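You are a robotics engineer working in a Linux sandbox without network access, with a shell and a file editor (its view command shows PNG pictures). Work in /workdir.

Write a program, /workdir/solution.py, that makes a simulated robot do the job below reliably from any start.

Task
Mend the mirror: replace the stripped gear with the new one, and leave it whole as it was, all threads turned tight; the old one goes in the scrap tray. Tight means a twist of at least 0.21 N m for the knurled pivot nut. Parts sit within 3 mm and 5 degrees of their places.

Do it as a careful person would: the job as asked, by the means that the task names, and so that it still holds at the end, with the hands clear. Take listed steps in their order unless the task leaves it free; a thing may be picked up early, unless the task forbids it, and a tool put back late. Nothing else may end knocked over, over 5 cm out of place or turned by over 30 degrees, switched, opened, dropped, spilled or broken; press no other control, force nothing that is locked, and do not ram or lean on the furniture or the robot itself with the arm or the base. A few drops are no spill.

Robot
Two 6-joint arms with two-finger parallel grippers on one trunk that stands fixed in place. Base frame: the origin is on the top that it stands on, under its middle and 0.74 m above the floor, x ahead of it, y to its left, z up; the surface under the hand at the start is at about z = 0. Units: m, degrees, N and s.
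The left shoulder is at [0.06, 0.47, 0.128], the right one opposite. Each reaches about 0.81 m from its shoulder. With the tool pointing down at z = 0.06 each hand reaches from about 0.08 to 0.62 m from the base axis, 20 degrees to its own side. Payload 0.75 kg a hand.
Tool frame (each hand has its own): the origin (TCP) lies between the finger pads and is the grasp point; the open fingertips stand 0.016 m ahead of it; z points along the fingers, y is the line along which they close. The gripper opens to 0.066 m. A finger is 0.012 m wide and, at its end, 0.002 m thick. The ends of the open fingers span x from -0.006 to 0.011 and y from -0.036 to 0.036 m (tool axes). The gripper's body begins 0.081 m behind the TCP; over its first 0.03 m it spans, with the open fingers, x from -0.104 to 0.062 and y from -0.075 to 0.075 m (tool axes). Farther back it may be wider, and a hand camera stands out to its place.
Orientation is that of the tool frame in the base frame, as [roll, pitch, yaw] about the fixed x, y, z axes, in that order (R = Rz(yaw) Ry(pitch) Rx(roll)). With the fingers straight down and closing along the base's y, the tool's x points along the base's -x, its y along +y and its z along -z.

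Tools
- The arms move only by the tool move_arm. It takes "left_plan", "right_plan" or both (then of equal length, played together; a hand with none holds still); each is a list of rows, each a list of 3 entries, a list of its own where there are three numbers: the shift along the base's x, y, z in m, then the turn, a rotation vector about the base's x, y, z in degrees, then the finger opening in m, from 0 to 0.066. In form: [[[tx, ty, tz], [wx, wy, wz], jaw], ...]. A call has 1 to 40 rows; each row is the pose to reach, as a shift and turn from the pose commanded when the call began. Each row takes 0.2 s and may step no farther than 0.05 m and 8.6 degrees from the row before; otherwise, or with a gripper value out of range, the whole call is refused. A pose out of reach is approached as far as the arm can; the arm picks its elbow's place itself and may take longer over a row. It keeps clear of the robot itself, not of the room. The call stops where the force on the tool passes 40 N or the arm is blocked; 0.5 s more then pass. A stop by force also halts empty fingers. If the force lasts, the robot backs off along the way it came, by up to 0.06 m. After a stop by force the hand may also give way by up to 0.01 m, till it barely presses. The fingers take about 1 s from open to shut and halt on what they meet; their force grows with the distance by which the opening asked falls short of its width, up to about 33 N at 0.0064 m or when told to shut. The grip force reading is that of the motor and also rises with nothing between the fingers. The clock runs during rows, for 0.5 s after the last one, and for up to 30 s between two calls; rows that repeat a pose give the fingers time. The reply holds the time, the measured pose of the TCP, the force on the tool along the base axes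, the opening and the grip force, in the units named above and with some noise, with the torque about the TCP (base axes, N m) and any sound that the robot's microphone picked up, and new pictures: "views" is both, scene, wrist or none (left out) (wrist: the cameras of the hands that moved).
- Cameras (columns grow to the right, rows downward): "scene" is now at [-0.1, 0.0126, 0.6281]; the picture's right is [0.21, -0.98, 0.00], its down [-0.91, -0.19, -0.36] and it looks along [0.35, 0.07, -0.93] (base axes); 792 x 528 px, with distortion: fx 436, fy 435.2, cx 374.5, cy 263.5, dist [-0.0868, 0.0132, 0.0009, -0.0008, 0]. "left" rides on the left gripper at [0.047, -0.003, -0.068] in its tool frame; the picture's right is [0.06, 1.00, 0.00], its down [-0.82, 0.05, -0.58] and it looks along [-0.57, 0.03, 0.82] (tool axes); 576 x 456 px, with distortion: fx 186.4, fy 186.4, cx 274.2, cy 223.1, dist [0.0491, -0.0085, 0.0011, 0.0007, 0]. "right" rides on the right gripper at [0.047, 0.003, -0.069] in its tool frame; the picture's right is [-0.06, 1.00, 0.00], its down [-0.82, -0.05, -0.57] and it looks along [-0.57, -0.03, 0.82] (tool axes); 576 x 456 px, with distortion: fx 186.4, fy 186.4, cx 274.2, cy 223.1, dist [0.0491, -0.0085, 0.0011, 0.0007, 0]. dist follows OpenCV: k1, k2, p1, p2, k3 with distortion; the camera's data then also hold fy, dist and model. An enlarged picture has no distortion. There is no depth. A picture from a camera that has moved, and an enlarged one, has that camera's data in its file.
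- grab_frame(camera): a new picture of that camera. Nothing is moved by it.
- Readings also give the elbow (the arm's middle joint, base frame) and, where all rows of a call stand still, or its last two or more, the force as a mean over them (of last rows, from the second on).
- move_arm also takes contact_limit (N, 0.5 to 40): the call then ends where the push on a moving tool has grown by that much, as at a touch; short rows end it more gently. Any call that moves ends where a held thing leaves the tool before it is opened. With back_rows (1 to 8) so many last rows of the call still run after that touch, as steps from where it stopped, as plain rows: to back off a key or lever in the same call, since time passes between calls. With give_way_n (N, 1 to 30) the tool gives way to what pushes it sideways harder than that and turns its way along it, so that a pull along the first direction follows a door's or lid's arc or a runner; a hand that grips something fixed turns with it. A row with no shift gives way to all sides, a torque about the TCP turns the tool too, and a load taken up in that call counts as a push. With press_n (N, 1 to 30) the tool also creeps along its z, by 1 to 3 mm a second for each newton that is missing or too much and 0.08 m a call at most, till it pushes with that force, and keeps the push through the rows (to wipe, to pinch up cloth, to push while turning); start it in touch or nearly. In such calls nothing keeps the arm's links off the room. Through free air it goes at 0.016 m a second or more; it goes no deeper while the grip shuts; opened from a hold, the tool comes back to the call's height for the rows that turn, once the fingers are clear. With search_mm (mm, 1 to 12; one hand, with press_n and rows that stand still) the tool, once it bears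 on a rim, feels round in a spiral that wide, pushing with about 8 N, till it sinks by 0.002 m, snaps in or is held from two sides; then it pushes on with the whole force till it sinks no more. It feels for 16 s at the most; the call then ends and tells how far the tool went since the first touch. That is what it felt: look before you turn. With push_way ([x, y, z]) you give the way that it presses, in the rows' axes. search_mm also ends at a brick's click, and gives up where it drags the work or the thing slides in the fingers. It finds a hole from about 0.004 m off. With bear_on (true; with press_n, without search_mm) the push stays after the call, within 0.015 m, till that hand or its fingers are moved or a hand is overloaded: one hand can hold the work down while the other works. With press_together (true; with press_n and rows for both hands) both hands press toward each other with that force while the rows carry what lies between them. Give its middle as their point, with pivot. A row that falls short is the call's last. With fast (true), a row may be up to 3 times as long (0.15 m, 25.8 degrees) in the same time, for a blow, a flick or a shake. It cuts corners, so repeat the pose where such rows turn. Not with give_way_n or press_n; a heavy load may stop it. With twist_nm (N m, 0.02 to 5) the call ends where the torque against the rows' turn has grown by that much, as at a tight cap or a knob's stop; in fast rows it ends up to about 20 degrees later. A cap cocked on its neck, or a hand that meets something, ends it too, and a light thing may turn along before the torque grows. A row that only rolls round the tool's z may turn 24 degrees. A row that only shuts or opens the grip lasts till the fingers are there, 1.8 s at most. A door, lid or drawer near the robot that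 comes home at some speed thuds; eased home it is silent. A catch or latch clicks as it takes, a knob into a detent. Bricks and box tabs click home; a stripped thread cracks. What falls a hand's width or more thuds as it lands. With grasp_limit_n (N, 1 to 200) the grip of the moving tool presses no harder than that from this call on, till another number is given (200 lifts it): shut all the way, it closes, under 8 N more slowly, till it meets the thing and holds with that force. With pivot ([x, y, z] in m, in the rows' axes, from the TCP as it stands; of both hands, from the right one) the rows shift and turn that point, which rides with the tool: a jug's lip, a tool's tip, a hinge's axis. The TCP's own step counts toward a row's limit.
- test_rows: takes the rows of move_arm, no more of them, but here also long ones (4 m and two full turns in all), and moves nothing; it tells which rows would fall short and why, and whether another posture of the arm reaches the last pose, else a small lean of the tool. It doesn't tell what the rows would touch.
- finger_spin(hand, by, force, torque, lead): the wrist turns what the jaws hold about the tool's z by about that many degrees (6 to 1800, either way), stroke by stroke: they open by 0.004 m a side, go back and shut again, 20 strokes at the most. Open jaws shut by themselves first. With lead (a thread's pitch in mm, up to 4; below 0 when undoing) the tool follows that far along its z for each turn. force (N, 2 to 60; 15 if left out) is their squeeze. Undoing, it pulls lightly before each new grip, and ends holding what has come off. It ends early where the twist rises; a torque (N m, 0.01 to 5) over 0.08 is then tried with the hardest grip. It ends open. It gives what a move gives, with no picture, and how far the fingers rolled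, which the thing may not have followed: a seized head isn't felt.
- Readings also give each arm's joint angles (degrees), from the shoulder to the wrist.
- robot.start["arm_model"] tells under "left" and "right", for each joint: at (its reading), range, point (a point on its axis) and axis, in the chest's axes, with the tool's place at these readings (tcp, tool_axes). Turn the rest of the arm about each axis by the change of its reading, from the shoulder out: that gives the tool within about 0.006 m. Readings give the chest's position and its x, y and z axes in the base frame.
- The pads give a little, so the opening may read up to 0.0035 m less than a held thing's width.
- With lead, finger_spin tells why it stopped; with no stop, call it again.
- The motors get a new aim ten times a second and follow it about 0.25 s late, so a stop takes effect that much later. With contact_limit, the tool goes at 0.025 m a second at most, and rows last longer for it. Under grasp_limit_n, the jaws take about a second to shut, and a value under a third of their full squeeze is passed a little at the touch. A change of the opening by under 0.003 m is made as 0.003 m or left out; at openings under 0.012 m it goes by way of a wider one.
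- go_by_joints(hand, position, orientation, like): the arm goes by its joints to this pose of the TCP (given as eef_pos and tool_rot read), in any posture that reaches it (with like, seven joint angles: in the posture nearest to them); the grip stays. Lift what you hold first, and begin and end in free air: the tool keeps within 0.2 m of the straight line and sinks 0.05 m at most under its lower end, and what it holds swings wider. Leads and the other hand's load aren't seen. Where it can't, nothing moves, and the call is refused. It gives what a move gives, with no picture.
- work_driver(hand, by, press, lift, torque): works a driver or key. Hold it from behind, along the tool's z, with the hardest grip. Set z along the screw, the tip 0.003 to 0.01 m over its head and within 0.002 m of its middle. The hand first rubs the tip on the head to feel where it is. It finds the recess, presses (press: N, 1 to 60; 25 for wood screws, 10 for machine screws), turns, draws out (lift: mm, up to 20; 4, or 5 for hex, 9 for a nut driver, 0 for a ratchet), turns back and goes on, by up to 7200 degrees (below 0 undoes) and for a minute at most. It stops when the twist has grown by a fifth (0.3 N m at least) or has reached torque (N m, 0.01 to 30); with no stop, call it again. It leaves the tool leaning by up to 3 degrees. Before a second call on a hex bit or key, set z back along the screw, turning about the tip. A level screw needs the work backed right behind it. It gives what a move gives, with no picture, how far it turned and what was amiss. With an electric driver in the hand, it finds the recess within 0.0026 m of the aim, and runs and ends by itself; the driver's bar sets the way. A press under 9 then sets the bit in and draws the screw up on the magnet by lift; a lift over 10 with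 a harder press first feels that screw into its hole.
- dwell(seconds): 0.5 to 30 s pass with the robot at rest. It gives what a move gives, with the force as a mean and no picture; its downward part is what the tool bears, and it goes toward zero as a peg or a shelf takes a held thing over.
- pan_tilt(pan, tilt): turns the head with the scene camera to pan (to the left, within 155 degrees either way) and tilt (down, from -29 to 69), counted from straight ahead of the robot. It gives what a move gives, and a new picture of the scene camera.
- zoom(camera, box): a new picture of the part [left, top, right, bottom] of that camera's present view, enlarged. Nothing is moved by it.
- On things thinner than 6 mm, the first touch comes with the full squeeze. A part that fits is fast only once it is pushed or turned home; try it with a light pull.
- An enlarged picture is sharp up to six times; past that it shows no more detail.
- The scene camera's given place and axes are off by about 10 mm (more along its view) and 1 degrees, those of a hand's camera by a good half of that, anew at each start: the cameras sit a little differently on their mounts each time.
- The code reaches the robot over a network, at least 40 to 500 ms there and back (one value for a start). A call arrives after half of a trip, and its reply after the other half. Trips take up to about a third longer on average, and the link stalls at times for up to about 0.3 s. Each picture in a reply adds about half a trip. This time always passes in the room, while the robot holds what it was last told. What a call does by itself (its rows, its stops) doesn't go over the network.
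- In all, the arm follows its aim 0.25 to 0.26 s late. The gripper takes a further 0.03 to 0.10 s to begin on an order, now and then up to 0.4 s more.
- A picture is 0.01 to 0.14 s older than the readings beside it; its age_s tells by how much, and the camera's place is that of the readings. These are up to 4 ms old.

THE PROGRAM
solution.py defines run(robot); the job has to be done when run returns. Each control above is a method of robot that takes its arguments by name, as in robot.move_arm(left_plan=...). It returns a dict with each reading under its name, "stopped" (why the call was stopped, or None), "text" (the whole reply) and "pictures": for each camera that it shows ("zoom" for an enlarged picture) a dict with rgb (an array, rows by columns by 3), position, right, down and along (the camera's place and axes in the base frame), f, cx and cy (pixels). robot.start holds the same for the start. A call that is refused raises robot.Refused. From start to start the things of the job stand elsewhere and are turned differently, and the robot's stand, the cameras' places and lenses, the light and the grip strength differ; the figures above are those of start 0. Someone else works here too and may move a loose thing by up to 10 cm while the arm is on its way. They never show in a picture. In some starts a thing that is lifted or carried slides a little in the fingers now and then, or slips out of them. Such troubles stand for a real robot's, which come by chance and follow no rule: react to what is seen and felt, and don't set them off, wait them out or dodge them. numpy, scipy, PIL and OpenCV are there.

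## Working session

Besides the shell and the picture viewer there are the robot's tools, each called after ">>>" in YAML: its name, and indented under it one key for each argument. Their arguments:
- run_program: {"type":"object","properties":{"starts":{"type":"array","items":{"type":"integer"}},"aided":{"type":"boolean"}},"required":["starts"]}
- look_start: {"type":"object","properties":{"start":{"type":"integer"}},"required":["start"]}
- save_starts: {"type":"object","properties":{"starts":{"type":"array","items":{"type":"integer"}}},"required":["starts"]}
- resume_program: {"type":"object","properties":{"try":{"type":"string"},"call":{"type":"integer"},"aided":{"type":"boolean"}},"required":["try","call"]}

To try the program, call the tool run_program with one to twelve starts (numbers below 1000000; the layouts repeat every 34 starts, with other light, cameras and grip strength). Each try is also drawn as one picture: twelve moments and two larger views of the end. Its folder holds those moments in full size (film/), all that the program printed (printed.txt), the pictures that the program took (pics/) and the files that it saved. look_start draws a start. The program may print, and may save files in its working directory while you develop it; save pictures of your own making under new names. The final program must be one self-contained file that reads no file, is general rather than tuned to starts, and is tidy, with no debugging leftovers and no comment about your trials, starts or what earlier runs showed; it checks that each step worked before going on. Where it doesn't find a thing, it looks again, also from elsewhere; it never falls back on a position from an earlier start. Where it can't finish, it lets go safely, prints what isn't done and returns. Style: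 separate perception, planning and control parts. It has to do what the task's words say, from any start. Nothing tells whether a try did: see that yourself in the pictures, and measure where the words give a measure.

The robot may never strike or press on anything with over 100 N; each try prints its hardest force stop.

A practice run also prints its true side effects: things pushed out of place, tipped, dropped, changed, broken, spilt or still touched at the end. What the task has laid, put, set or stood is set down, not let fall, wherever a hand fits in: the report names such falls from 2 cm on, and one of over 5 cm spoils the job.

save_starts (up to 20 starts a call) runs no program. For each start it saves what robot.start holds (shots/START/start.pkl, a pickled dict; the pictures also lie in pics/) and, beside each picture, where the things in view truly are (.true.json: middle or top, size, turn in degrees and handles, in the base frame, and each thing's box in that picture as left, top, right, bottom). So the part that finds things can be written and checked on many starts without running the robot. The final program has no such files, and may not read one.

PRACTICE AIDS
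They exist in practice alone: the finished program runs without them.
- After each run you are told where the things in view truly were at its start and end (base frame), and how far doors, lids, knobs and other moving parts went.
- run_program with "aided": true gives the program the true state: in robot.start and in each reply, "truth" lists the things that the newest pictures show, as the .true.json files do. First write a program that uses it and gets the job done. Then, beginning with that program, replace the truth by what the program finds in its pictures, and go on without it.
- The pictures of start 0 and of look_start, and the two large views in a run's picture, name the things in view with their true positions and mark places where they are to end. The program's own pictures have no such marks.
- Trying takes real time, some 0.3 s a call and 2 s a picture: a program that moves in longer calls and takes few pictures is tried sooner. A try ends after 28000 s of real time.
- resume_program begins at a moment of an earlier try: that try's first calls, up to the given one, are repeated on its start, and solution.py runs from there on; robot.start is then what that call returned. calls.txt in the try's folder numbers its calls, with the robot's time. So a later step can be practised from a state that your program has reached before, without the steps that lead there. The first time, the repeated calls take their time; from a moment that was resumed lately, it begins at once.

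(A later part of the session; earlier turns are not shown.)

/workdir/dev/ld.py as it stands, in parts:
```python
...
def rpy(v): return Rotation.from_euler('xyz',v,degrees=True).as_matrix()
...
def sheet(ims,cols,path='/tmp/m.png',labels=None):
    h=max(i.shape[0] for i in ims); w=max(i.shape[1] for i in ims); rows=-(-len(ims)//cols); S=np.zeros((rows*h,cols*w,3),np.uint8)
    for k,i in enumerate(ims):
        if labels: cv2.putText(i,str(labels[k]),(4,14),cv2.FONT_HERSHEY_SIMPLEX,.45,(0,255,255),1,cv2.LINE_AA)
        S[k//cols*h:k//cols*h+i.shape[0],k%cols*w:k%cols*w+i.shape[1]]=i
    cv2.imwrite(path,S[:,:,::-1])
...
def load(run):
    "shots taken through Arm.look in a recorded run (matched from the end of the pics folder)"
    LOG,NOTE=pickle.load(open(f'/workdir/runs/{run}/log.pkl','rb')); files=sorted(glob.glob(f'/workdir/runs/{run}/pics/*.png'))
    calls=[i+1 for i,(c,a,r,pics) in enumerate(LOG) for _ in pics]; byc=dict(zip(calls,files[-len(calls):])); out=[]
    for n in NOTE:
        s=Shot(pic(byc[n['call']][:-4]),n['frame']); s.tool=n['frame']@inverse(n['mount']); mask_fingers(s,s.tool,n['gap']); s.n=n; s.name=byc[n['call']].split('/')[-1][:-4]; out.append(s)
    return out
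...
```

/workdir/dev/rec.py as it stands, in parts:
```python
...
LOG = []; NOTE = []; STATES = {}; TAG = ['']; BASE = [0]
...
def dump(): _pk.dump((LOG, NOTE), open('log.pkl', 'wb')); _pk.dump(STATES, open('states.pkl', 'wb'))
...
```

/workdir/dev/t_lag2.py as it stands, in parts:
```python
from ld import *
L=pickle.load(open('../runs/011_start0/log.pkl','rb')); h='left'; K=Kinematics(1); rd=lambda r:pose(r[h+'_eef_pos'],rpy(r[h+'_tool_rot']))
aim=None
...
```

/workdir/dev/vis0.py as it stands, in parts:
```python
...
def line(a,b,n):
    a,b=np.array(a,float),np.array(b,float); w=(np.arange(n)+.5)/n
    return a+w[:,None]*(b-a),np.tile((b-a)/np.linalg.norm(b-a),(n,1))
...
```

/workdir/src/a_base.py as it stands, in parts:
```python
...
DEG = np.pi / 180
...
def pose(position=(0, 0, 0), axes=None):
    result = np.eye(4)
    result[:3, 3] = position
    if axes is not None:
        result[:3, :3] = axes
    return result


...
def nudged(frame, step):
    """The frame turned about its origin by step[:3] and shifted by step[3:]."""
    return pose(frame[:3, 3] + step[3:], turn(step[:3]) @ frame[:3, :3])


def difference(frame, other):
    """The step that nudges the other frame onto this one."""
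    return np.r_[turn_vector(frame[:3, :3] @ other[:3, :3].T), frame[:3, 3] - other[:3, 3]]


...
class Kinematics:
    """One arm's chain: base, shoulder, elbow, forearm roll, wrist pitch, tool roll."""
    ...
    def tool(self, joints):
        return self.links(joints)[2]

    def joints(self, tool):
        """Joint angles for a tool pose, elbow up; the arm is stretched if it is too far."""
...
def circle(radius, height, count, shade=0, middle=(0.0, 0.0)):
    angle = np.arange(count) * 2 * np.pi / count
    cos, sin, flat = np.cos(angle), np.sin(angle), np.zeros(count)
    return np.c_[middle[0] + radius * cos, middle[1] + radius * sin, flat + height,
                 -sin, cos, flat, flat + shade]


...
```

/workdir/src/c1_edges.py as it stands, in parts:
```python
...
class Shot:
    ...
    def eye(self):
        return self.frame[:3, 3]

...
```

View /workdir/runs/016_start0/film.png

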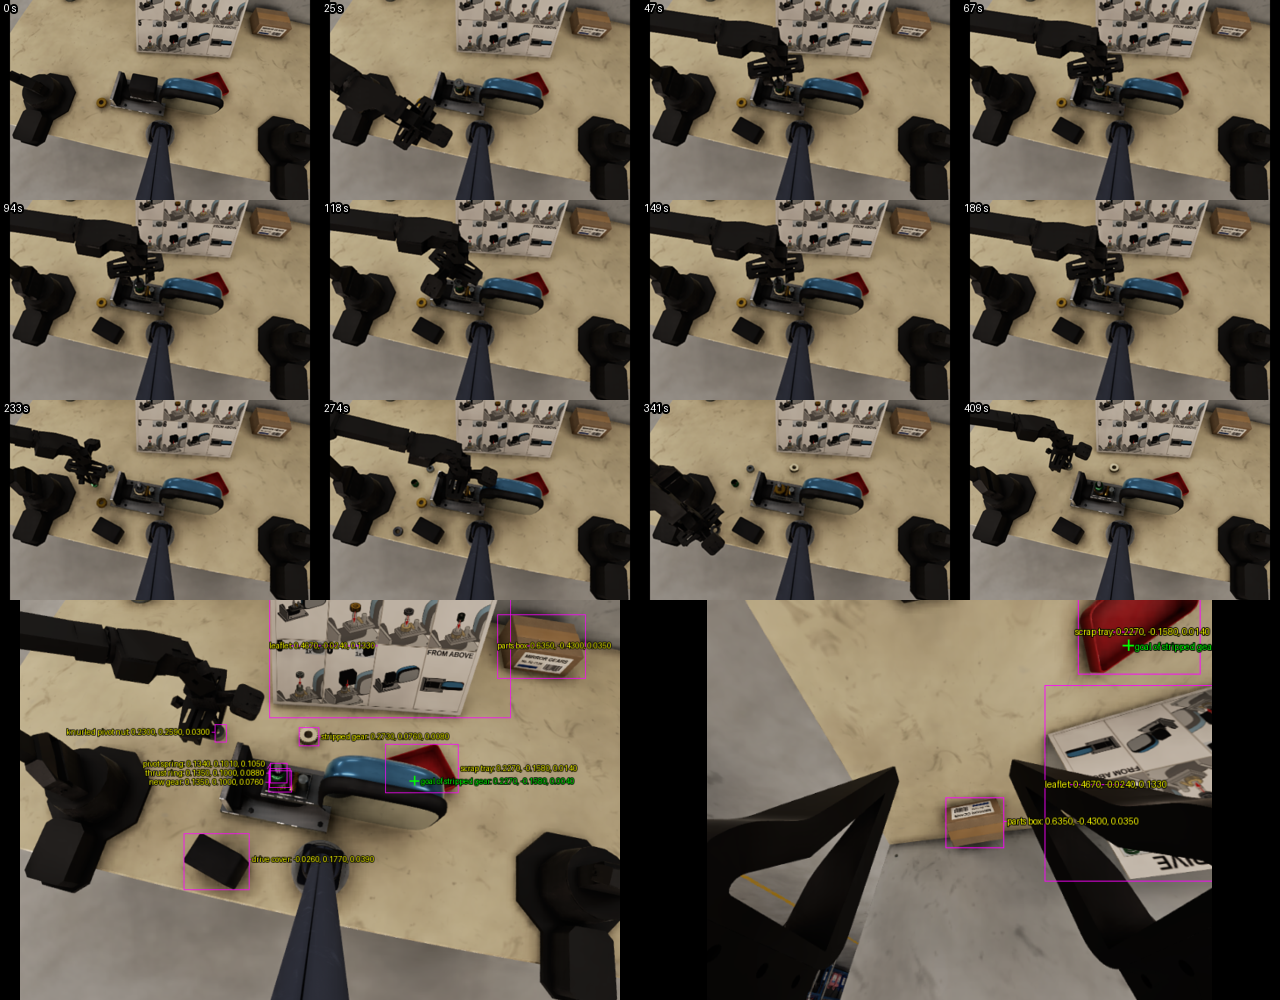

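```bash
cd /workdir && cat > dev/show.py <<'E'
from ld import *
run=sys.argv[1]; LOG,NOTE=pickle.load(open(f'/workdir/runs/{run}/log.pkl','rb')); base=int(sys.argv[2]); rng=[tuple(map(int,a.split('-'))) for a in sys.argv[3:]]
aim={}; 
for i,(c,a,r,p) in enumerate(LOG):
    n=i+1+base
    if c!='move_arm' and c not in('finger_spin','dwell'): continue
    h='left' if 'left_plan' in a or a.get('hand')=='left' else 'right'
    if any(lo<=n<=hi for lo,hi in rng):
        rows=a.get(h+'_plan',[[[0]*3,[0]*3,0]]); last=rows[-1]
        print(n,'t%.1f'%r['clock'],len(rows),'d',(np.array(last[0])*1e3).round(1),np.round(last[1],1),'p',(np.array(r[h+'_eef_pos'])*1e3).round(1),'F',r[h+'_contact_force'],'T',r[h+'_ft_torque'][2],'g',r[h+'_finger_gap'],r[h+'_gripper_force'],'roll',r[h+'_joint angles'][-1],{k:v for k,v in a.items() if 'plan' not in k} or '',(r['stopped'] or '')[:40])
E
cd dev && python3 show.py 016_start0 0 17-24 71-73 79-81 118-119 126-133 147-157 206-215 236-240
```

```text
18 t25.3 16 d [-159.1   93.1 -123.3] [ -0.7  -0.1 -15.7] p [-18.4 186.9  87.4] F [-1.2, -2.4, 0.7] T 0.04 g 0.055 22.1 roll 0.1  
19 t26.5 3 d [  0.1  -1.1 -10.5] [ 0.3 -0.   0.2] p [-17.3 185.9  77.3] F [-0.3, -2.8, 0.4] T 0.04 g 0.055 22.4 roll 0.3  
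20 t27.6 3 d [ -0.6   1.8 -15.3] [ 0.7 -0.2 -0.1] p [-17.1 185.   65.6] F [0.5, -1.4, 3.5] T 0.01 g 0.055 23.1 roll 0.4  
21 t28.4 1 d [-0.3  0.1 -3. ] [ 0.   0.1 -0. ] p [-17.3 184.4  63.6] F [-0.1, 0.4, 8.2] T 0.01 g 0.0552 22.5 roll 0.6  
22 t29.2 1 d [ 0.5 -0.1 -3. ] [-0.  -0.   0.1] p [-17.3 184.1  63.4] F [0.4, 1.4, 18.2] T 0.03 g 0.055 22.3 roll 0.6  
23 t30.0 1 d [ 0.5 -3.5  8. ] [-1.2 -0.1  0.2] p [-17.4 184.1  63.5] F [-2.0, 0.3, 1.2] T -0.01 g 0.055 23.1 roll 0.5  
24 t30.9 1 d [0. 0. 0.] [0. 0. 0.] p [-17.4 184.   63.5] F [-0.5, 0.3, 1.0] T 0.0 g 0.0659 0.0 roll 0.5  
71 t110.2 10 d [0. 0. 0.] [  -0.2    0.7 -140.5] p [139.8 108.2 144.5] F [-0.4, 3.4, -0.6] T 0.0 g 0.0304 22.8 roll 100.1  
72 t111.4 3 d [ 0.4 -0.8 11.2] [-1.1 -1.7 -0.7] p [139.7 108.2 144.6] F [0.1, -0.9, -19.5] T 0.06 g 0.0304 22.6 roll 101.4  
73 t112.1 1 d [ -0.3   0.6 -10.2] [ 0.8 -0.9  0.4] p [139.6 108.2 144.6] F [-0.3, 1.1, -0.7] T 0.05 g 0.0304 22.6 roll 102.4  
79 t122.2 11 d [0. 0. 0.] [  -0.6    1.  -138.1] p [140.2 108.4 145.6] F [0.6, 3.1, 0.1] T -0.01 g 0.031 22.8 roll 100.5  
80 t123.4 3 d [ 1.4 -0.4 11.2] [-1.2 -1.8 -0.1] p [140.  108.3 147.4] F [-1.0, 4.9, -16.5] T 0.03 g 0.031 22.3 roll 102.0  
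81 t124.2 1 d [-0.4  0.5 -8.5] [ 1.  -1.2  0.4] p [140.  108.4 147.5] F [1.1, -5.3, 5.6] T 0.06 g 0.0309 21.4 roll 103.2  
118 t184.1 3 d [ 0.2 -0.3 10.4] [-1.1 -2.   0.1] p [139.3 108.6 148.1] F [1.0, -0.5, -5.8] T 0.02 g 0.0302 22.7 roll 102.5  
119 t184.8 1 d [-0.7  0.8 -7.5] [ 1.  -1.3  0. ] p [138.3 107.8 148.1] F [1.6, -5.8, 1.5] T 0.03 g 0.0302 22.4 roll 103.7  
126 t197.1 3 d [ 1.3 -0.5 10.9] [-1.1 -1.8 -0.3] p [140.2 107.9 149.8] F [-0.5, -1.4, -6.1] T 0.02 g 0.0312 22.3 roll 101.5  
128 t198.7 4 d [-0.2 -0.1  6.2] [ 0.7 -1.4 -0.2] p [141.2 105.2 160.6] F [1.0, -4.3, -2.2] T 0.0 g 0.0312 22.4 roll 102.4  
130 t203.3 19 d [  96.4  157.9 -126.5] [  0.4   3.1 -60.8] p [236.5 268.   39.2] F [1.3, -1.4, 0.4] T -0.02 g 0.0312 22.6 roll 8.6  
131 t204.5 3 d [-0.7 -2.1 -8.4] [0.1 0.7 0.3] p [235.2 265.1  30.4] F [-0.5, 1.1, -0.9] T -0.1 g 0.0312 22.6 roll 8.4  
132 t205.7 3 d [ -0.9   1.4 -14.4] [0.7 0.8 0.1] p [234.3 264.5  19.3] F [1.2, 0.7, 2.9] T -0.01 g 0.0312 22.5 roll 8.7  
133 t206.4 1 d [ 2.8 -2.8 -1. ] [-0.4 -0.4 -0.1] p [235.2 263.5  18.6] F [-1.7, 1.9, 6.2] T -0.03 g 0.0312 22.7 roll 8.6  
148 t230.4 23 d [  20.4  197.  -124.8] [ 3.2  1.4 88.7] p [156.1 301.4  51.3] F [2.9, -3.4, 0.8] T 0.03 g 0.0266 22.4 roll 55.4  
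149 t231.6 3 d [ -1.    2.4 -12.3] [0.2 0.7 0.5] p [154.5 304.9  39.6] F [-0.2, 0.9, 0.1] T -0.1 g 0.0266 22.0 roll 54.5  
150 t232.8 3 d [  0.    2.3 -14.6] [0.3 0.6 0.5] p [156.3 305.1  26.7] F [0.1, -0.3, 8.5] T -0.06 g 0.0266 22.4 roll 53.8  
151 t233.5 1 d [-0.   0.1 -3. ] [ 0. -0.  0.] p [156.1 304.6  25.6] F [-1.1, 1.3, 16.4] T -0.02 g 0.0266 22.4 roll 53.7  
152 t234.3 1 d [-0.   0.1 -3. ] [ 0. -0.  0.] p [156.7 304.7  23.1] F [-2.1, 1.9, 16.4] T -0.12 g 0.0267 22.4 roll 53.4  
153 t235.1 1 d [-0.   0.1 -3. ] [ 0. -0.  0.] p [156.9 304.7  19.7] F [-0.9, 1.9, 16.8] T -0.07 g 0.0267 22.3 roll 53.4  
154 t235.8 1 d [-0.   0.1 -3. ] [ 0. -0.  0.] p [157.5 304.7  17. ] F [-0.4, 1.9, 20.7] T -0.1 g 0.0267 22.2 roll 53.1  
155 t237.0 1 d [-0.   0.1 -3. ] [ 0. -0.  0.] p [157.4 304.6  17. ] F [-1.7, 1.7, 3.7] T -0.01 g 0.0266 21.7 roll 53.1  stopped in row 1 (left hand): the force 
156 t237.8 1 d [ 2.8 -1.1 -2.9] [-0.4  0.4  0.8] p [157.7 304.4  17.1] F [-5.2, 6.1, 20.5] T -0.04 g 0.0267 22.9 roll 53.1  
157 t238.8 1 d [0. 0. 0.] [0. 0. 0.] p [158.  296.2  17.9] F [-4.8, -8.4, 11.2] T 0.0 g 0.0446 0.0 roll 52.9  
206 t313.7 7 d [-2.2 30.3 -3.4] [-0.1 -0.2 -0.2] p [138.7 106.1 159.6] F [1.6, -7.6, -0.1] T -0.01 g 0.0386 22.6 roll -11.2  
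207 t314.8 3 d [-0.2  0.2 -3.5] [-0.5 -0.2 -0.2] p [139.6 106.5 156.5] F [2.3, -10.0, 1.2] T 0.04 g 0.0386 22.3 roll -11.3  
208 t316.2 3 d [-0.8 -0.   0.5] [-0.   0.1  0. ] p [136.4 106.6 156. ] F [0.7, -8.9, 1.0] T 0.01 g 0.0386 22.4 roll -11.3  
209 t317.3 3 d [ 1.3  0.6 -0. ] [ 0.1 -0.1  0.1] p [138.9 107.4 156. ] F [0.0, -3.4, -1.3] T 0.01 g 0.0386 22.1 roll -11.6  
210 t318.5 3 d [-0.3 -0.7  1. ] [-0.1 -0.2 -0.2] p [138.6 107.7 156.5] F [0.0, -2.5, -2.4] T 0.04 g 0.0386 22.4 roll -11.6  
211 t319.5 2 d [ -0.5  -0.3 -13.5] [ 0.5 -0.1  0. ] p [139.6 105.3 150.5] F [0.1, -0.7, 3.3] T 0.01 g 0.0386 22.4 roll -11.4  
212 t321.1 5 d [  0.    0.1 -20.5] [-0.   0.2  0.1] p [139.5 105.3 133.9] F [1.0, 1.9, 7.7] T -0.01 g 0.0386 22.0 roll -11.3  
213 t323.4 9 d [  0.7   0.4 -40.9] [-0.   0.   0.1] p [140.  107.1  92.1] F [0.4, 0.5, 9.1] T 0.02 g 0.0386 22.1 roll -11.1  
214 t324.2 1 d [ 1.4 -2.  10.7] [-1.1 -0.8 -0.1] p [140.  107.3  92. ] F [0.1, 0.4, -5.9] T 0.03 g 0.0386 22.4 roll -11.2  
215 t325.8 1 d [0. 0. 0.] [0. 0. 0.] p [140.1 107.3  92.1] F [-0.6, 0.8, -0.8] T 0.0 g 0.0576 0.1 roll -11.2  
236 t353.1 3 d [-0.5 -0.3  0.1] [-0.1  0.2 -0.2] p [138.2 106.2 154.5] F [0.6, -4.1, -1.1] T 0.01 g 0.035 22.5 roll -11.1  
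237 t354.1 2 d [  1.3   1.1 -14.2] [ 0.7 -0.   0. ] p [139.3 107.4 146.8] F [-0.1, -1.9, 2.4] T 0.0 g 0.035 22.1 roll -11.7  
238 t355.4 4 d [ -1.3  -0.1 -20.5] [ 0.  -0.  -0.1] p [139.2 107.6 128.3] F [0.6, -1.5, 4.8] T 0.04 g 0.035 22.8 roll -11.6  
239 t357.2 6 d [ -0.    0.3 -25.9] [ 0. -0.  0.] p [139.6 107.1 102.4] F [1.8, -1.5, 10.3] T -0.02 g 0.035 23.0 roll -11.5  
240 t358.0 1 d [ 1.5 -1.4  8.4] [-1.3 -0.2  0. ] p [139.5 107.1 102.5] F [0.8, -1.7, -2.4] T 0.01 g 0.035 22.6 roll -11.5  
```

```bash
cd /workdir/dev && cat > t_tau.py <<'E'
from ld import *
run=sys.argv[1]; h=sys.argv[2]; LOG,NOTE=pickle.load(open(f'/workdir/runs/{run}/log.pkl','rb')); K=Kinematics(1 if h=='left' else -1)
P=lambda r: pose(r[h+'_eef_pos'],rpy(r[h+'_tool_rot']))
def jac(q): T=K.tool(q); return np.array([difference(K.tool(q+1e-6*e),T)/1e-6 for e in np.eye(6)]).T
aim=P(LOG[0][2]); D=[]; qp=K.joints(aim)
for i,(c,a,r,p) in enumerate(LOG):
    if c=='move_arm' and h+'_plan' in a:
        l=a[h+'_plan'][-1]; aim=nudged(aim,np.r_[np.array(l[1])*DEG,l[0]])
        if r['stopped']: aim=P(r)
        q=K.joints(P(r)); tau=jac(q).T@np.r_[r[h+'_ft_torque'],r[h+'_contact_force']]
        D.append((i+1,K.joints(aim)-q,-tau,q,q-qp,r[h+'_finger_gap'])); qp=q
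n,e,t,q,dq,g=[np.array(x) for x in zip(*D)]; e=e/DEG
ims=[]
for j in range(6):
    im=np.full((400,420,3),255,np.uint8); A=np.c_[e[:,j],np.ones(len(e))]; c=np.linalg.lstsq(A,t[:,j],rcond=None)[0]
    print(j,'kp Nm/deg %.3f off %.3f res %.3f'%(c[0],c[1],np.std(A@c-t[:,j])),'e range',e[:,j].min().round(2),e[:,j].max().round(2),'tau',t[:,j].min().round(2),t[:,j].max().round(2))
    ex=1.1*abs(e[:,j]).max(); ty=1.1*abs(t[:,j]).max(); cv2.line(im,(210,0),(210,400),(0,0,0)); cv2.line(im,(0,200),(420,200),(0,0,0))
    for k in range(len(e)): cv2.circle(im,(int(210+200*e[k,j]/ex),int(200-190*t[k,j]/ty)),2,(255,0,0) if dq[k,j]>.3*DEG else (0,0,255) if dq[k,j]<-.3*DEG else (0,160,0),-1)
    cv2.putText(im,'j%d e+-%.2f tau+-%.2f'%(j,ex,ty),(5,390),0,.5,(0,0,0)); ims.append(im)
sheet(ims,3); pickle.dump(D,open('/tmp/tau.pkl','wb'))
E
python3 t_tau.py 016_start0 left
```

```text
Traceback (most recent call last):
  File "/workdir/dev/t_tau.py", line 5, in <module>
    aim=P(LOG[0][2]); D=[]; qp=K.joints(aim)
  File "/workdir/dev/t_tau.py", line 3, in <lambda>
    P=lambda r: pose(r[h+'_eef_pos'],rpy(r[h+'_tool_rot']))
                     ~^^^^^^^^^^^^^^
KeyError: 'left_eef_pos'
```

View /tmp/m.png

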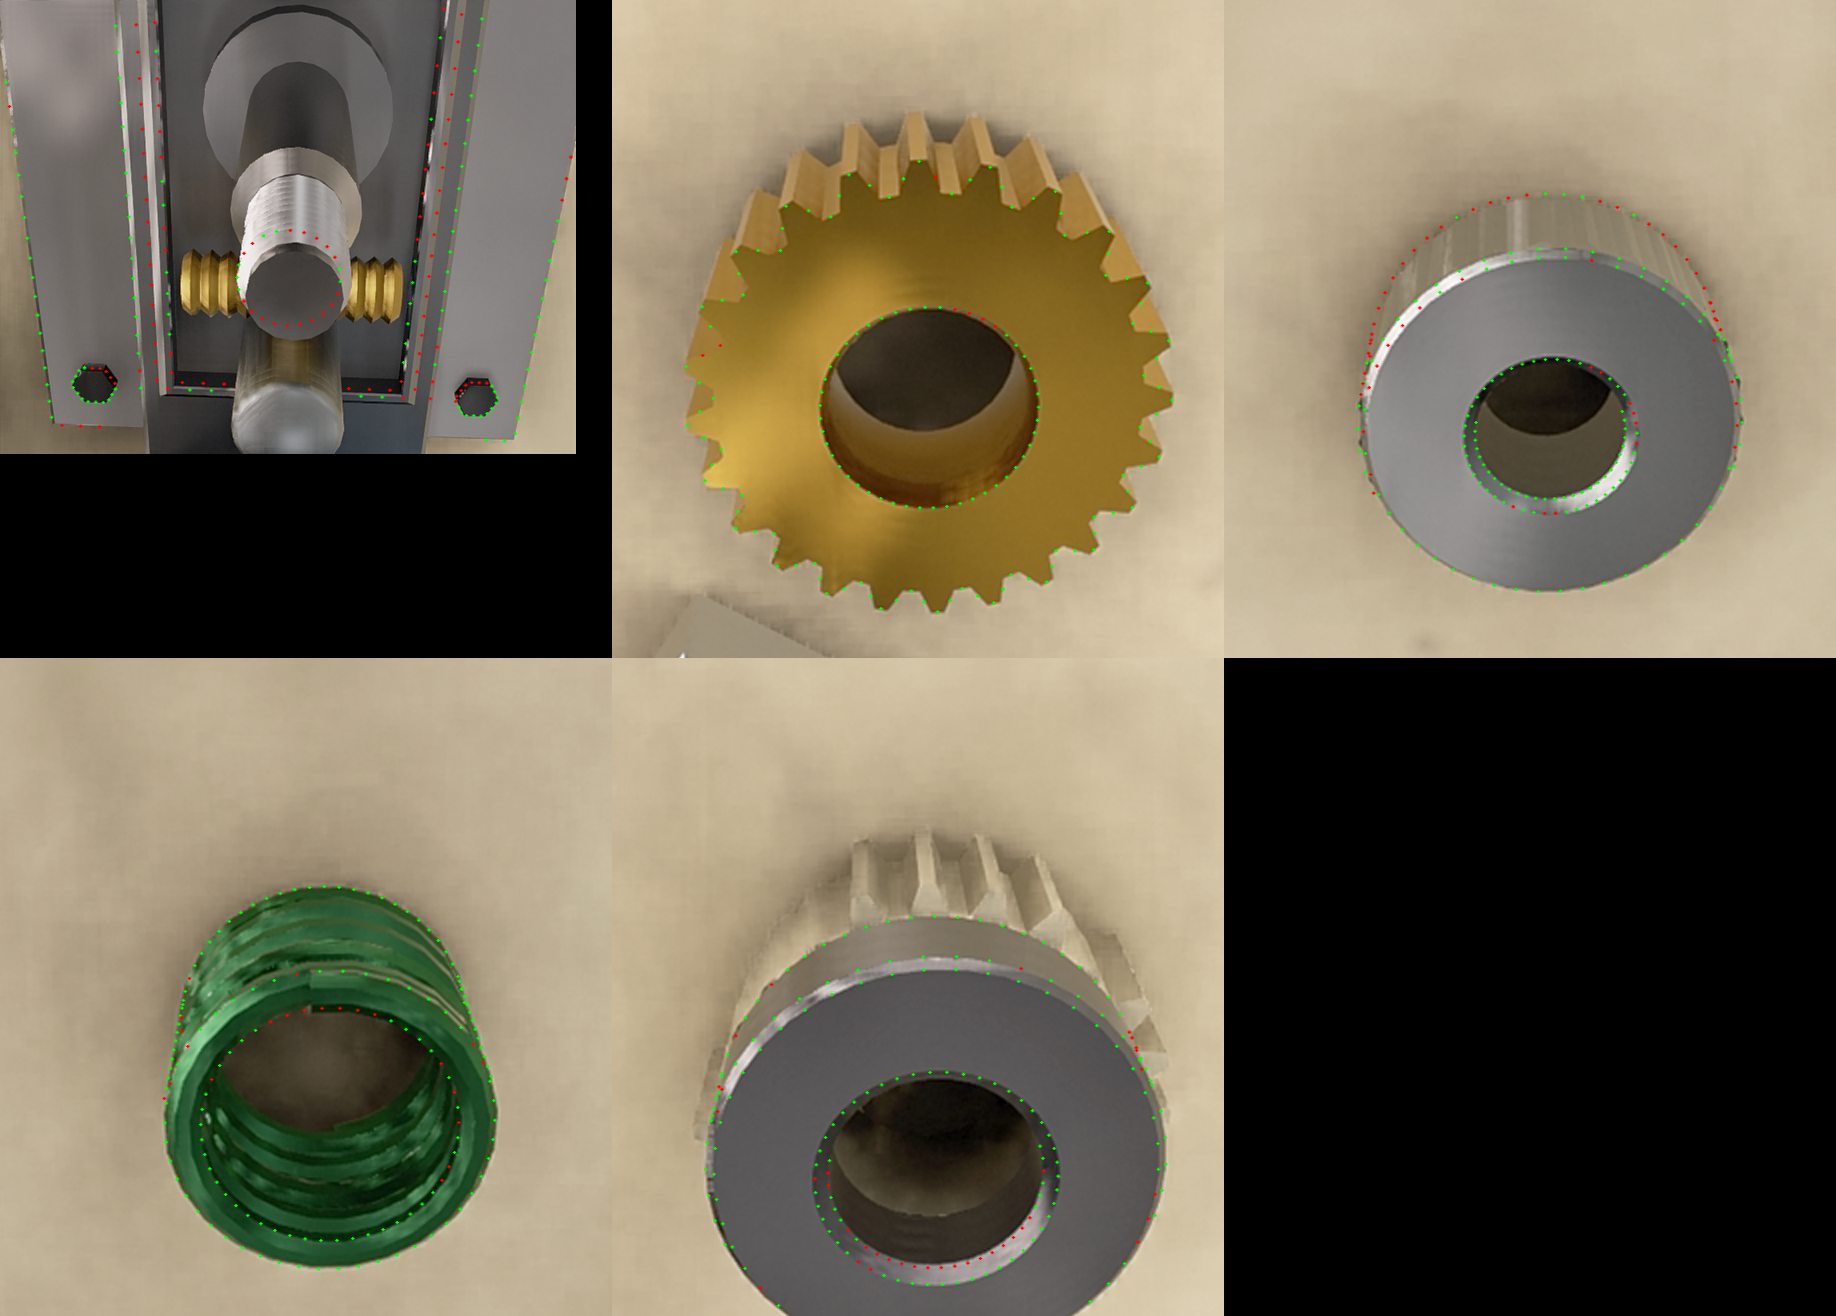

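```bash
cd /workdir/dev && sed -i "s|^aim=P(LOG\[0\]\[2\]);|aim=P(pickle.load(open('/workdir/shots/%s/start.pkl'%run.split('start')[1],'rb')));|" t_tau.py && python3 t_tau.py 016_start0 left
```

```text
0 kp Nm/deg 0.039 off -0.009 res 0.229 e range -1.63 1.65 tau -0.51 1.66
1 kp Nm/deg 0.887 off 0.387 res 0.982 e range -1.58 2.05 tau -7.15 5.57
2 kp Nm/deg 0.521 off -0.240 res 1.489 e range -1.25 1.13 tau -5.89 3.68
3 kp Nm/deg 0.003 off 0.012 res 0.155 e range -1.32 1.04 tau -0.36 1.37
4 kp Nm/deg 0.350 off 0.114 res 0.675 e range -1.86 0.73 tau -2.41 1.75
5 kp Nm/deg -0.002 off -0.001 res 0.029 e range -2.13 2.39 tau -0.1 0.07
```

View /tmp/m.png

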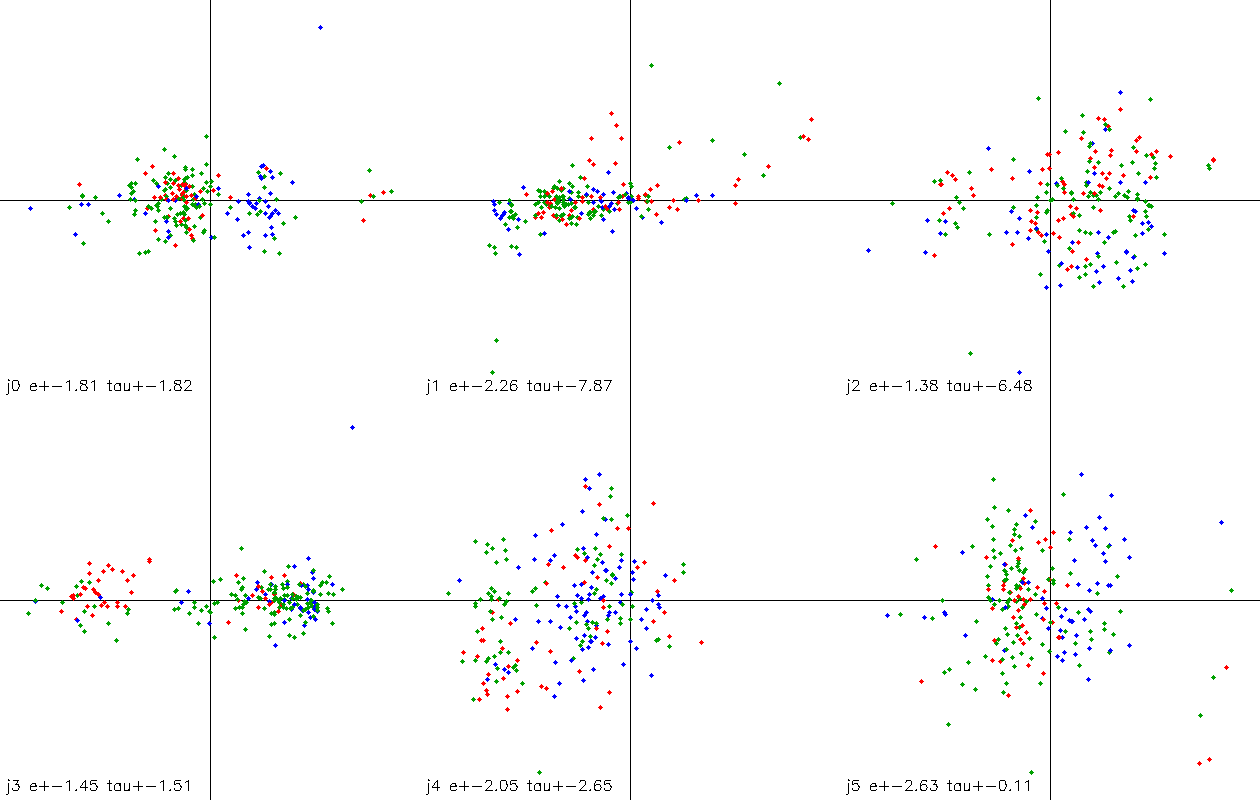

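```bash
cd /workdir/dev && python3 - <<'E'
from ld import *
D=pickle.load(open('/tmp/tau.pkl','rb'))
np.set_printoptions(precision=2,suppress=True,linewidth=200,floatmode='fixed',sign=' ')
for n,e,t,q,dq,g in D[:75]: print(n,e/DEG,t,(dq/DEG).round(1),g)
E
```

```text
4 [ 0.00  0.00 -0.02 -0.00  0.02 -0.00] [-0.04 -0.10  0.27 -0.09  0.11 -0.03] [ 0.00 -0.00  0.00  0.00 -0.00  0.00] 0.028
6 [ 0.16 -0.25  0.16  0.24 -0.27  0.01] [-0.13 -0.40 -0.46 -0.11  0.05  0.03] [-68.20  12.10 -11.70  -0.20  -0.80  22.00] 0.0659
8 [ 0.19 -0.12 -0.26  0.28 -0.09  0.21] [ 0.02 -0.41  0.74  0.01  0.55 -0.01] [  1.40  -1.90  16.50  -0.80 -12.90  -0.50] 0.0659
10 [-0.16  0.45 -0.79  0.36  0.23 -0.35] [-0.04 -0.32 -1.90  0.02 -1.05 -0.02] [-0.10  4.10  3.50  0.00 -8.00  0.40] 0.0659
11 [-0.33  0.23 -0.54  0.47  0.29 -0.38] [-0.18  0.42  0.40 -0.10  0.06 -0.03] [-0.10  2.20  3.90 -0.00 -6.00  0.00] 0.0659
12 [ 0.01  0.21 -0.72  0.13  0.40 -0.10] [-0.36 -0.38 -1.19 -0.18 -0.65 -0.01] [-0.50 -0.00  0.20  0.50  0.00 -0.60] 0.0659
13 [-0.06  0.20 -0.65  0.34  0.27  0.03] [ 0.11  0.15 -0.80  0.08 -0.57  0.02] [ 0.20  0.00 -0.20 -0.40  0.20 -0.00] 0.0659
14 [-0.12  0.18 -0.64  0.23  0.29 -0.10] [-0.07  0.17 -0.93 -0.06 -0.55  0.03] [ 0.10  0.00 -0.00  0.10 -0.00  0.10] 0.055
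16 [-0.02 -0.55 -0.42  0.26  0.24 -0.09] [ 0.08 -0.56  1.76  0.03  1.34 -0.02] [ -0.00  -1.80 -12.80   0.10  15.20  -0.10] 0.055
18 [ 0.08  0.75 -0.70  0.24  0.02 -0.23] [ 0.11  0.17  0.95  0.17  0.38  0.04] [-27.20 -12.20  38.30  -0.20 -27.80 -10.90] 0.055
19 [-0.08  0.77 -0.67  0.22 -0.14 -0.19] [-0.17 -0.00  0.82 -0.06  0.29  0.04] [ 0.30  1.40  0.60 -0.00 -1.60 -0.10] 0.055
20 [-0.22  1.23 -0.41 -0.03 -0.10  0.05] [-0.26  0.84  1.04 -0.05 -0.04  0.01] [-0.10  1.40  1.00  0.20 -2.40 -0.20] 0.055
21 [-0.14  1.29 -0.25 -0.25 -0.22  0.26] [ 0.05  1.89  1.37  0.08 -0.62  0.01] [-0.10  0.30  0.10  0.10 -0.50 -0.10] 0.0552
22 [-0.05  1.68 -0.08 -0.25 -0.58  0.26] [-0.04  4.83  3.48  0.07 -0.82  0.03] [ 0.00 -0.00  0.10  0.00 -0.30  0.00] 0.055
23 [-0.03  0.63 -0.65  0.23 -0.09 -0.18] [ 0.61  0.07  0.08  0.41 -0.26 -0.01] [-0.00 -0.00 -0.00 -0.00  0.00 -0.00] 0.055
24 [-0.03  0.62 -0.63  0.23 -0.10 -0.19] [ 0.17  0.00 -0.10  0.08 -0.32  0.00] [ 0.00  0.00 -0.00  0.00  0.00  0.00] 0.0659
25 [ 0.18  0.14 -0.72  0.03  0.28  0.30] [-0.08 -0.74 -0.72 -0.03  0.12 -0.01] [ -0.20  -7.00 -11.20   0.20  18.40  -0.50] 0.0659
26 [ 0.03  0.18 -0.75  0.34  0.40 -0.15] [ 0.09 -0.06 -1.15  0.13 -0.51  0.03] [ 27.70  12.60 -19.20  -0.40   7.10  12.40] 0.0506
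29 [-0.07  0.25 -0.69  0.20  0.30 -0.31] [ 0.00 -0.04 -0.28 -0.00 -0.10 -0.00] [ 0.00  1.20  3.10  0.40 -4.00 -0.10] 0.0506
30 [ 0.01  0.31 -0.65  0.16  0.23 -0.02] [ 0.18  0.61  0.71  0.04 -0.01 -0.02] [-0.10  0.80  2.30 -0.00 -3.10 -0.40] 0.0506
31 [-0.25 -0.41  0.47  0.71 -1.54  0.05] [ 0.05 -0.40 -2.69  0.12 -1.38  0.04] [  0.30   0.70  -1.10  -0.60   1.80 108.90] 0.0506
32 [-0.16 -0.39  0.60  0.56 -1.60 -0.45] [ 0.24 -0.49 -2.34  0.15 -1.38  0.01] [-0.00  0.00 -0.10  0.10  0.00  0.00] 0.0506
33 [-0.30 -0.78  1.10  0.85 -1.75 -0.73] [-0.24  0.42  1.08 -0.07  0.27  0.02] [ 0.00 -0.10  0.10 -0.00 -0.50  0.00] 0.0506
34 [-0.38 -0.79  1.09  0.89 -1.86 -0.73] [ 0.16  0.76  1.18  0.04  0.09  0.05] [ 0.10  0.00  0.00 -0.00  0.10 -0.00] 0.0302
35 [ 0.54  0.04  0.06 -1.00 -0.35  0.16] [ 0.06 -0.04 -0.71  0.03 -0.52 -0.02] [  -0.90   -0.80    1.00    1.90   -1.50 -220.20] 0.0302
36 [ 0.49 -0.14  0.07 -0.96 -0.90  0.51] [ 0.12 -0.15 -2.21  0.04 -1.21 -0.01] [ 0.10  0.20 -0.00 -0.00  0.50 -0.30] 0.0422
37 [-0.37 -0.35  0.28  0.76 -1.31 -0.17] [-0.16 -0.28 -1.15 -0.02 -0.68  0.01] [  0.90   0.20  -0.20  -1.70   0.40 220.70] 0.0422
38 [-0.36 -0.80  0.70  0.61 -1.45 -0.60] [ 0.20 -0.37 -0.21  0.05  0.09 -0.03] [-0.10 -0.00  0.00  0.40 -0.30 -0.40] 0.0422
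39 [-0.15 -0.96  0.72  0.58 -1.58 -0.40] [ 0.01 -0.10  1.46 -0.02  0.82 -0.02] [-0.30  0.00  0.10 -0.10 -0.20 -0.20] 0.0422
40 [-0.13 -0.94  0.72  0.54 -1.46 -0.37] [-0.04 -0.19  1.09  0.00  0.78  0.01] [-0.00 -0.00 -0.00  0.00 -0.10 -0.00] 0.031
41 [ 0.30 -0.42  0.09 -0.97 -0.43  0.19] [-0.34 -0.09  0.64 -0.15  0.59 -0.03] [  -0.40   -0.50    0.60    1.50   -1.00 -219.80] 0.031
42 [ 0.44 -0.44  0.13 -0.97 -0.96  0.33] [ 0.26 -0.52 -1.65  0.10 -0.60 -0.02] [-0.10  0.00 -0.00  0.00  0.50 -0.10] 0.0419
43 [-0.25 -0.45  0.24  0.75 -1.50 -0.07] [ 0.04 -0.78 -2.55  0.06 -1.16  0.00] [  0.70   0.00  -0.10  -1.70   0.50 220.40] 0.0419
44 [-0.21 -0.74  0.59  0.63 -1.58 -0.41] [-0.07 -0.28 -0.38 -0.04 -0.10  0.02] [ 0.10  0.10 -0.40  0.10  0.10 -0.10] 0.0419
45 [-0.27 -0.78  0.56  0.75 -1.53 -0.49] [-0.13 -0.63 -0.71 -0.05  0.01 -0.02] [ 0.00  0.10 -0.00 -0.10 -0.00  0.10] 0.0419
46 [-0.20 -0.80  0.61  0.80 -1.47 -0.43] [ 0.21 -0.08  0.91  0.11  0.66 -0.02] [-0.10  0.00 -0.10 -0.10 -0.10 -0.10] 0.0312
47 [ 0.41 -0.21 -0.08 -0.94 -0.43  0.26] [-0.08 -0.13 -1.09  0.04 -0.66 -0.01] [  -0.60   -0.60    0.70    1.70   -1.00 -220.20] 0.0314
48 [ 0.59 -0.23 -0.06 -0.94 -0.85  1.04] [-0.37 -0.47 -2.55 -0.20 -1.24 -0.03] [-0.20  0.00 -0.00  0.00  0.40 -0.80] 0.0422
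49 [-0.28 -0.40  0.32  0.76 -1.24 -0.31] [ 0.14 -0.49 -1.83 -0.05 -0.92 -0.02] [  0.90   0.20  -0.40  -1.70   0.40 221.40] 0.0422
50 [-0.22 -0.58  0.58  0.85 -1.37 -0.47] [ 0.31  0.33 -1.93  0.14 -1.14 -0.04] [-0.10  0.20 -0.30 -0.10  0.10  0.20] 0.0307
51 [ 0.26  0.00 -0.10 -0.77 -0.39  0.16] [-0.02  0.05 -0.79  0.23 -0.58 -0.03] [  -0.50   -0.60    0.70    1.60   -1.00 -220.60] 0.0307
52 [ 0.49 -0.02 -0.09 -0.93 -0.61  0.54] [ 0.22 -0.10 -1.00  0.15 -0.40 -0.01] [-0.20  0.00 -0.00  0.20  0.20 -0.40] 0.0418
53 [-0.25 -0.32  0.20  0.67 -1.15 -0.35] [ 0.06 -0.65 -2.66 -0.09 -1.28  0.00] [  0.70   0.30  -0.30  -1.60   0.50 220.90] 0.0418
54 [-0.22 -0.91  0.57  0.69 -1.35 -0.55] [ 0.15 -0.17 -0.35  0.11  0.01 -0.00] [-0.00  0.50 -0.70 -0.00  0.60 -0.00] 0.0418
55 [-0.26 -0.87  0.51  0.69 -1.33 -0.59] [-0.24  0.46  0.16 -0.08  0.03  0.02] [ 0.00 -0.00  0.10  0.00 -0.00  0.00] 0.0307
56 [ 0.50 -0.34 -0.06 -0.92 -0.49  0.34] [-0.02 -0.02 -1.22  0.10 -0.69 -0.03] [  -0.80   -0.50    0.60    1.60   -0.80 -220.70] 0.0304
57 [ 0.49 -0.30 -0.09 -0.91 -0.50  0.53] [-0.50 -0.38 -0.60 -0.25 -0.04 -0.02] [ 0.00 -0.00  0.00 -0.00  0.00 -0.20] 0.0424
58 [-0.07 -0.41  0.34  0.68 -1.25  0.13] [-0.15 -0.64 -2.83 -0.21 -1.35 -0.02] [  0.60   0.10  -0.40  -1.60   0.80 220.40] 0.0424
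59 [-0.23 -0.89  0.64  0.70 -1.41 -0.55] [ 0.09 -0.27 -0.79  0.05 -0.18 -0.00] [ 0.10  0.30 -0.40 -0.00  0.50  0.20] 0.0424
60 [-0.21 -0.90  0.66  0.71 -1.41 -0.53] [-0.08 -0.18 -0.05 -0.03  0.01  0.00] [-0.00  0.00 -0.00 -0.00  0.00 -0.00] 0.031
61 [ 0.57 -0.41  0.16 -0.99 -0.72  0.52] [-0.13  0.43 -1.76  0.02 -1.17 -0.03] [  -0.80   -0.50    0.50    1.70   -0.70 -220.50] 0.031
62 [ 0.60 -0.49  0.25 -1.07 -0.86  0.78] [ 0.01  0.19  0.48 -0.02  0.24 -0.03] [-0.00  0.10 -0.10  0.10  0.10 -0.30] 0.0421
63 [-0.26 -0.47  0.06  0.76 -1.16 -0.08] [ 0.02 -0.60 -2.24 -0.07 -0.98 -0.00] [  0.90  -0.00   0.20  -1.80   0.30 220.90] 0.0421
64 [-0.23 -0.98  0.64  0.75 -1.51 -0.45] [ 0.20 -0.51 -1.14  0.07 -0.40 -0.00] [-0.00  0.40 -0.70  0.10  0.50 -0.20] 0.0421
65 [-0.24 -1.01  0.68  0.80 -1.43 -0.47] [ 0.16  0.36 -0.19  0.05 -0.16  0.04] [ 0.00  0.00 -0.00 -0.10 -0.10  0.00] 0.0312
66 [ 0.45 -0.49  0.10 -0.85 -0.54  0.09] [ 0.01  0.24  0.25  0.08  0.06 -0.03] [  -0.70   -0.50    0.60    1.60   -0.90 -220.00] 0.0312
67 [ 0.45 -0.47  0.08 -0.84 -0.54  0.38] [-0.01 -0.09  0.75 -0.05  0.71 -0.04] [ 0.00 -0.00  0.00 -0.00 -0.00 -0.30] 0.0422
68 [-0.27 -0.45  0.30  0.77 -1.25 -0.06] [-0.20 -0.52 -2.95 -0.03 -1.52  0.03] [  0.70  -0.00  -0.20  -1.60   0.70 220.40] 0.0422
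69 [-0.26 -0.77  0.53  0.68 -1.32 -0.54] [ 0.14 -0.66 -1.79  0.12 -0.58  0.00] [-0.00  0.20 -0.40  0.10  0.20 -0.10] 0.0422
70 [-0.23 -0.75  0.54  0.73 -1.27 -0.52] [-0.00  0.16  0.09 -0.00 -0.02  0.03] [-0.00 -0.00 -0.00 -0.10 -0.10 -0.00] 0.0304
71 [ 0.51 -0.31  0.06 -0.83 -0.60 -0.04] [-0.13 -0.32 -1.28  0.06 -0.84 -0.00] [  -0.70   -0.40    0.50    1.60   -0.70 -220.00] 0.0304
72 [ 0.36 -1.55 -0.54 -0.44 -0.18  0.81] [-0.02 -7.15 -5.23  0.32  0.35  0.06] [-0.60  0.00 -0.00  1.10  0.00 -1.30] 0.0304
73 [ 0.36 -0.84  0.55 -0.44 -1.40  0.47] [-0.03 -0.29 -0.57  0.31 -0.27  0.04] [-0.60  0.00  0.00  1.10  0.00 -1.00] 0.0304
74 [ 0.35 -0.82  0.54 -0.76 -1.39  0.55] [-0.13 -0.14  0.29 -0.02  0.11 -0.02] [ 0.00 -0.00  0.00  0.30 -0.00 -0.10] 0.0424
75 [-0.17 -0.61  0.28  0.78 -1.25 -0.38] [-0.34 -1.01 -2.21 -0.09 -0.73 -0.02] [  0.50  -0.20   0.30  -1.50  -0.10 222.70] 0.0424
76 [-0.24 -0.68  0.32  0.54 -1.30 -0.58] [-0.18 -0.62 -2.45 -0.18 -1.09  0.02] [ 1.40  0.70 -0.70 -2.50  1.10  2.20] 0.0424
77 [-0.23 -0.75  0.58  0.75 -1.56 -0.49] [ 0.20 -0.58 -1.96  0.17 -0.79  0.03] [-0.00  0.20 -0.40 -0.30  0.30 -0.10] 0.0424
78 [-0.23 -0.75  0.59  0.75 -1.58 -0.49] [ 0.29  0.47 -1.21  0.07 -0.84 -0.03] [ 0.00 -0.00 -0.00  0.00  0.00 -0.00] 0.031
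79 [ 0.36 -0.12 -0.13 -0.85 -0.55  0.29] [-0.46  0.13 -0.73 -0.12 -0.54 -0.01] [  -0.60   -0.60    0.70    1.60   -1.00 -222.70] 0.031
80 [ 0.53 -1.51 -0.21 -0.71 -0.81  0.98] [-0.06 -5.82 -5.89  0.24 -0.72  0.03] [-0.80  0.00 -0.40  1.40  0.50 -1.50] 0.031
81 [ 0.42 -0.65  0.38 -0.57 -1.36  0.70] [-0.03  1.44  2.56  0.06  0.53  0.03] [-0.70 -0.10  0.10  1.30 -0.10 -1.30] 0.0309
82 [ 0.43 -0.58  0.30 -0.59 -1.24  0.62] [-0.14  0.13  0.17 -0.07  0.09  0.00] [-0.00 -0.10  0.10  0.00 -0.10  0.10] 0.0419
83 [-0.25 -0.59  0.25  0.75 -1.19  0.09] [ 0.15 -0.71 -2.28  0.22 -0.94 -0.00] [  0.70   0.00   0.10  -1.30  -0.00 222.90] 0.0419
84 [-0.23 -0.87  0.79  0.66 -1.71 -0.34] [ 0.13 -0.63 -1.81 -0.06 -0.72  0.01] [ 1.40  0.80 -0.80 -2.70  0.90  1.90] 0.0419
85 [-0.24 -0.85  0.79  0.66 -1.72 -0.36] [ 0.03  0.55 -1.17  0.02 -0.86 -0.00] [ 0.00 -0.00  0.00  0.00  0.00  0.00] 0.0312
```

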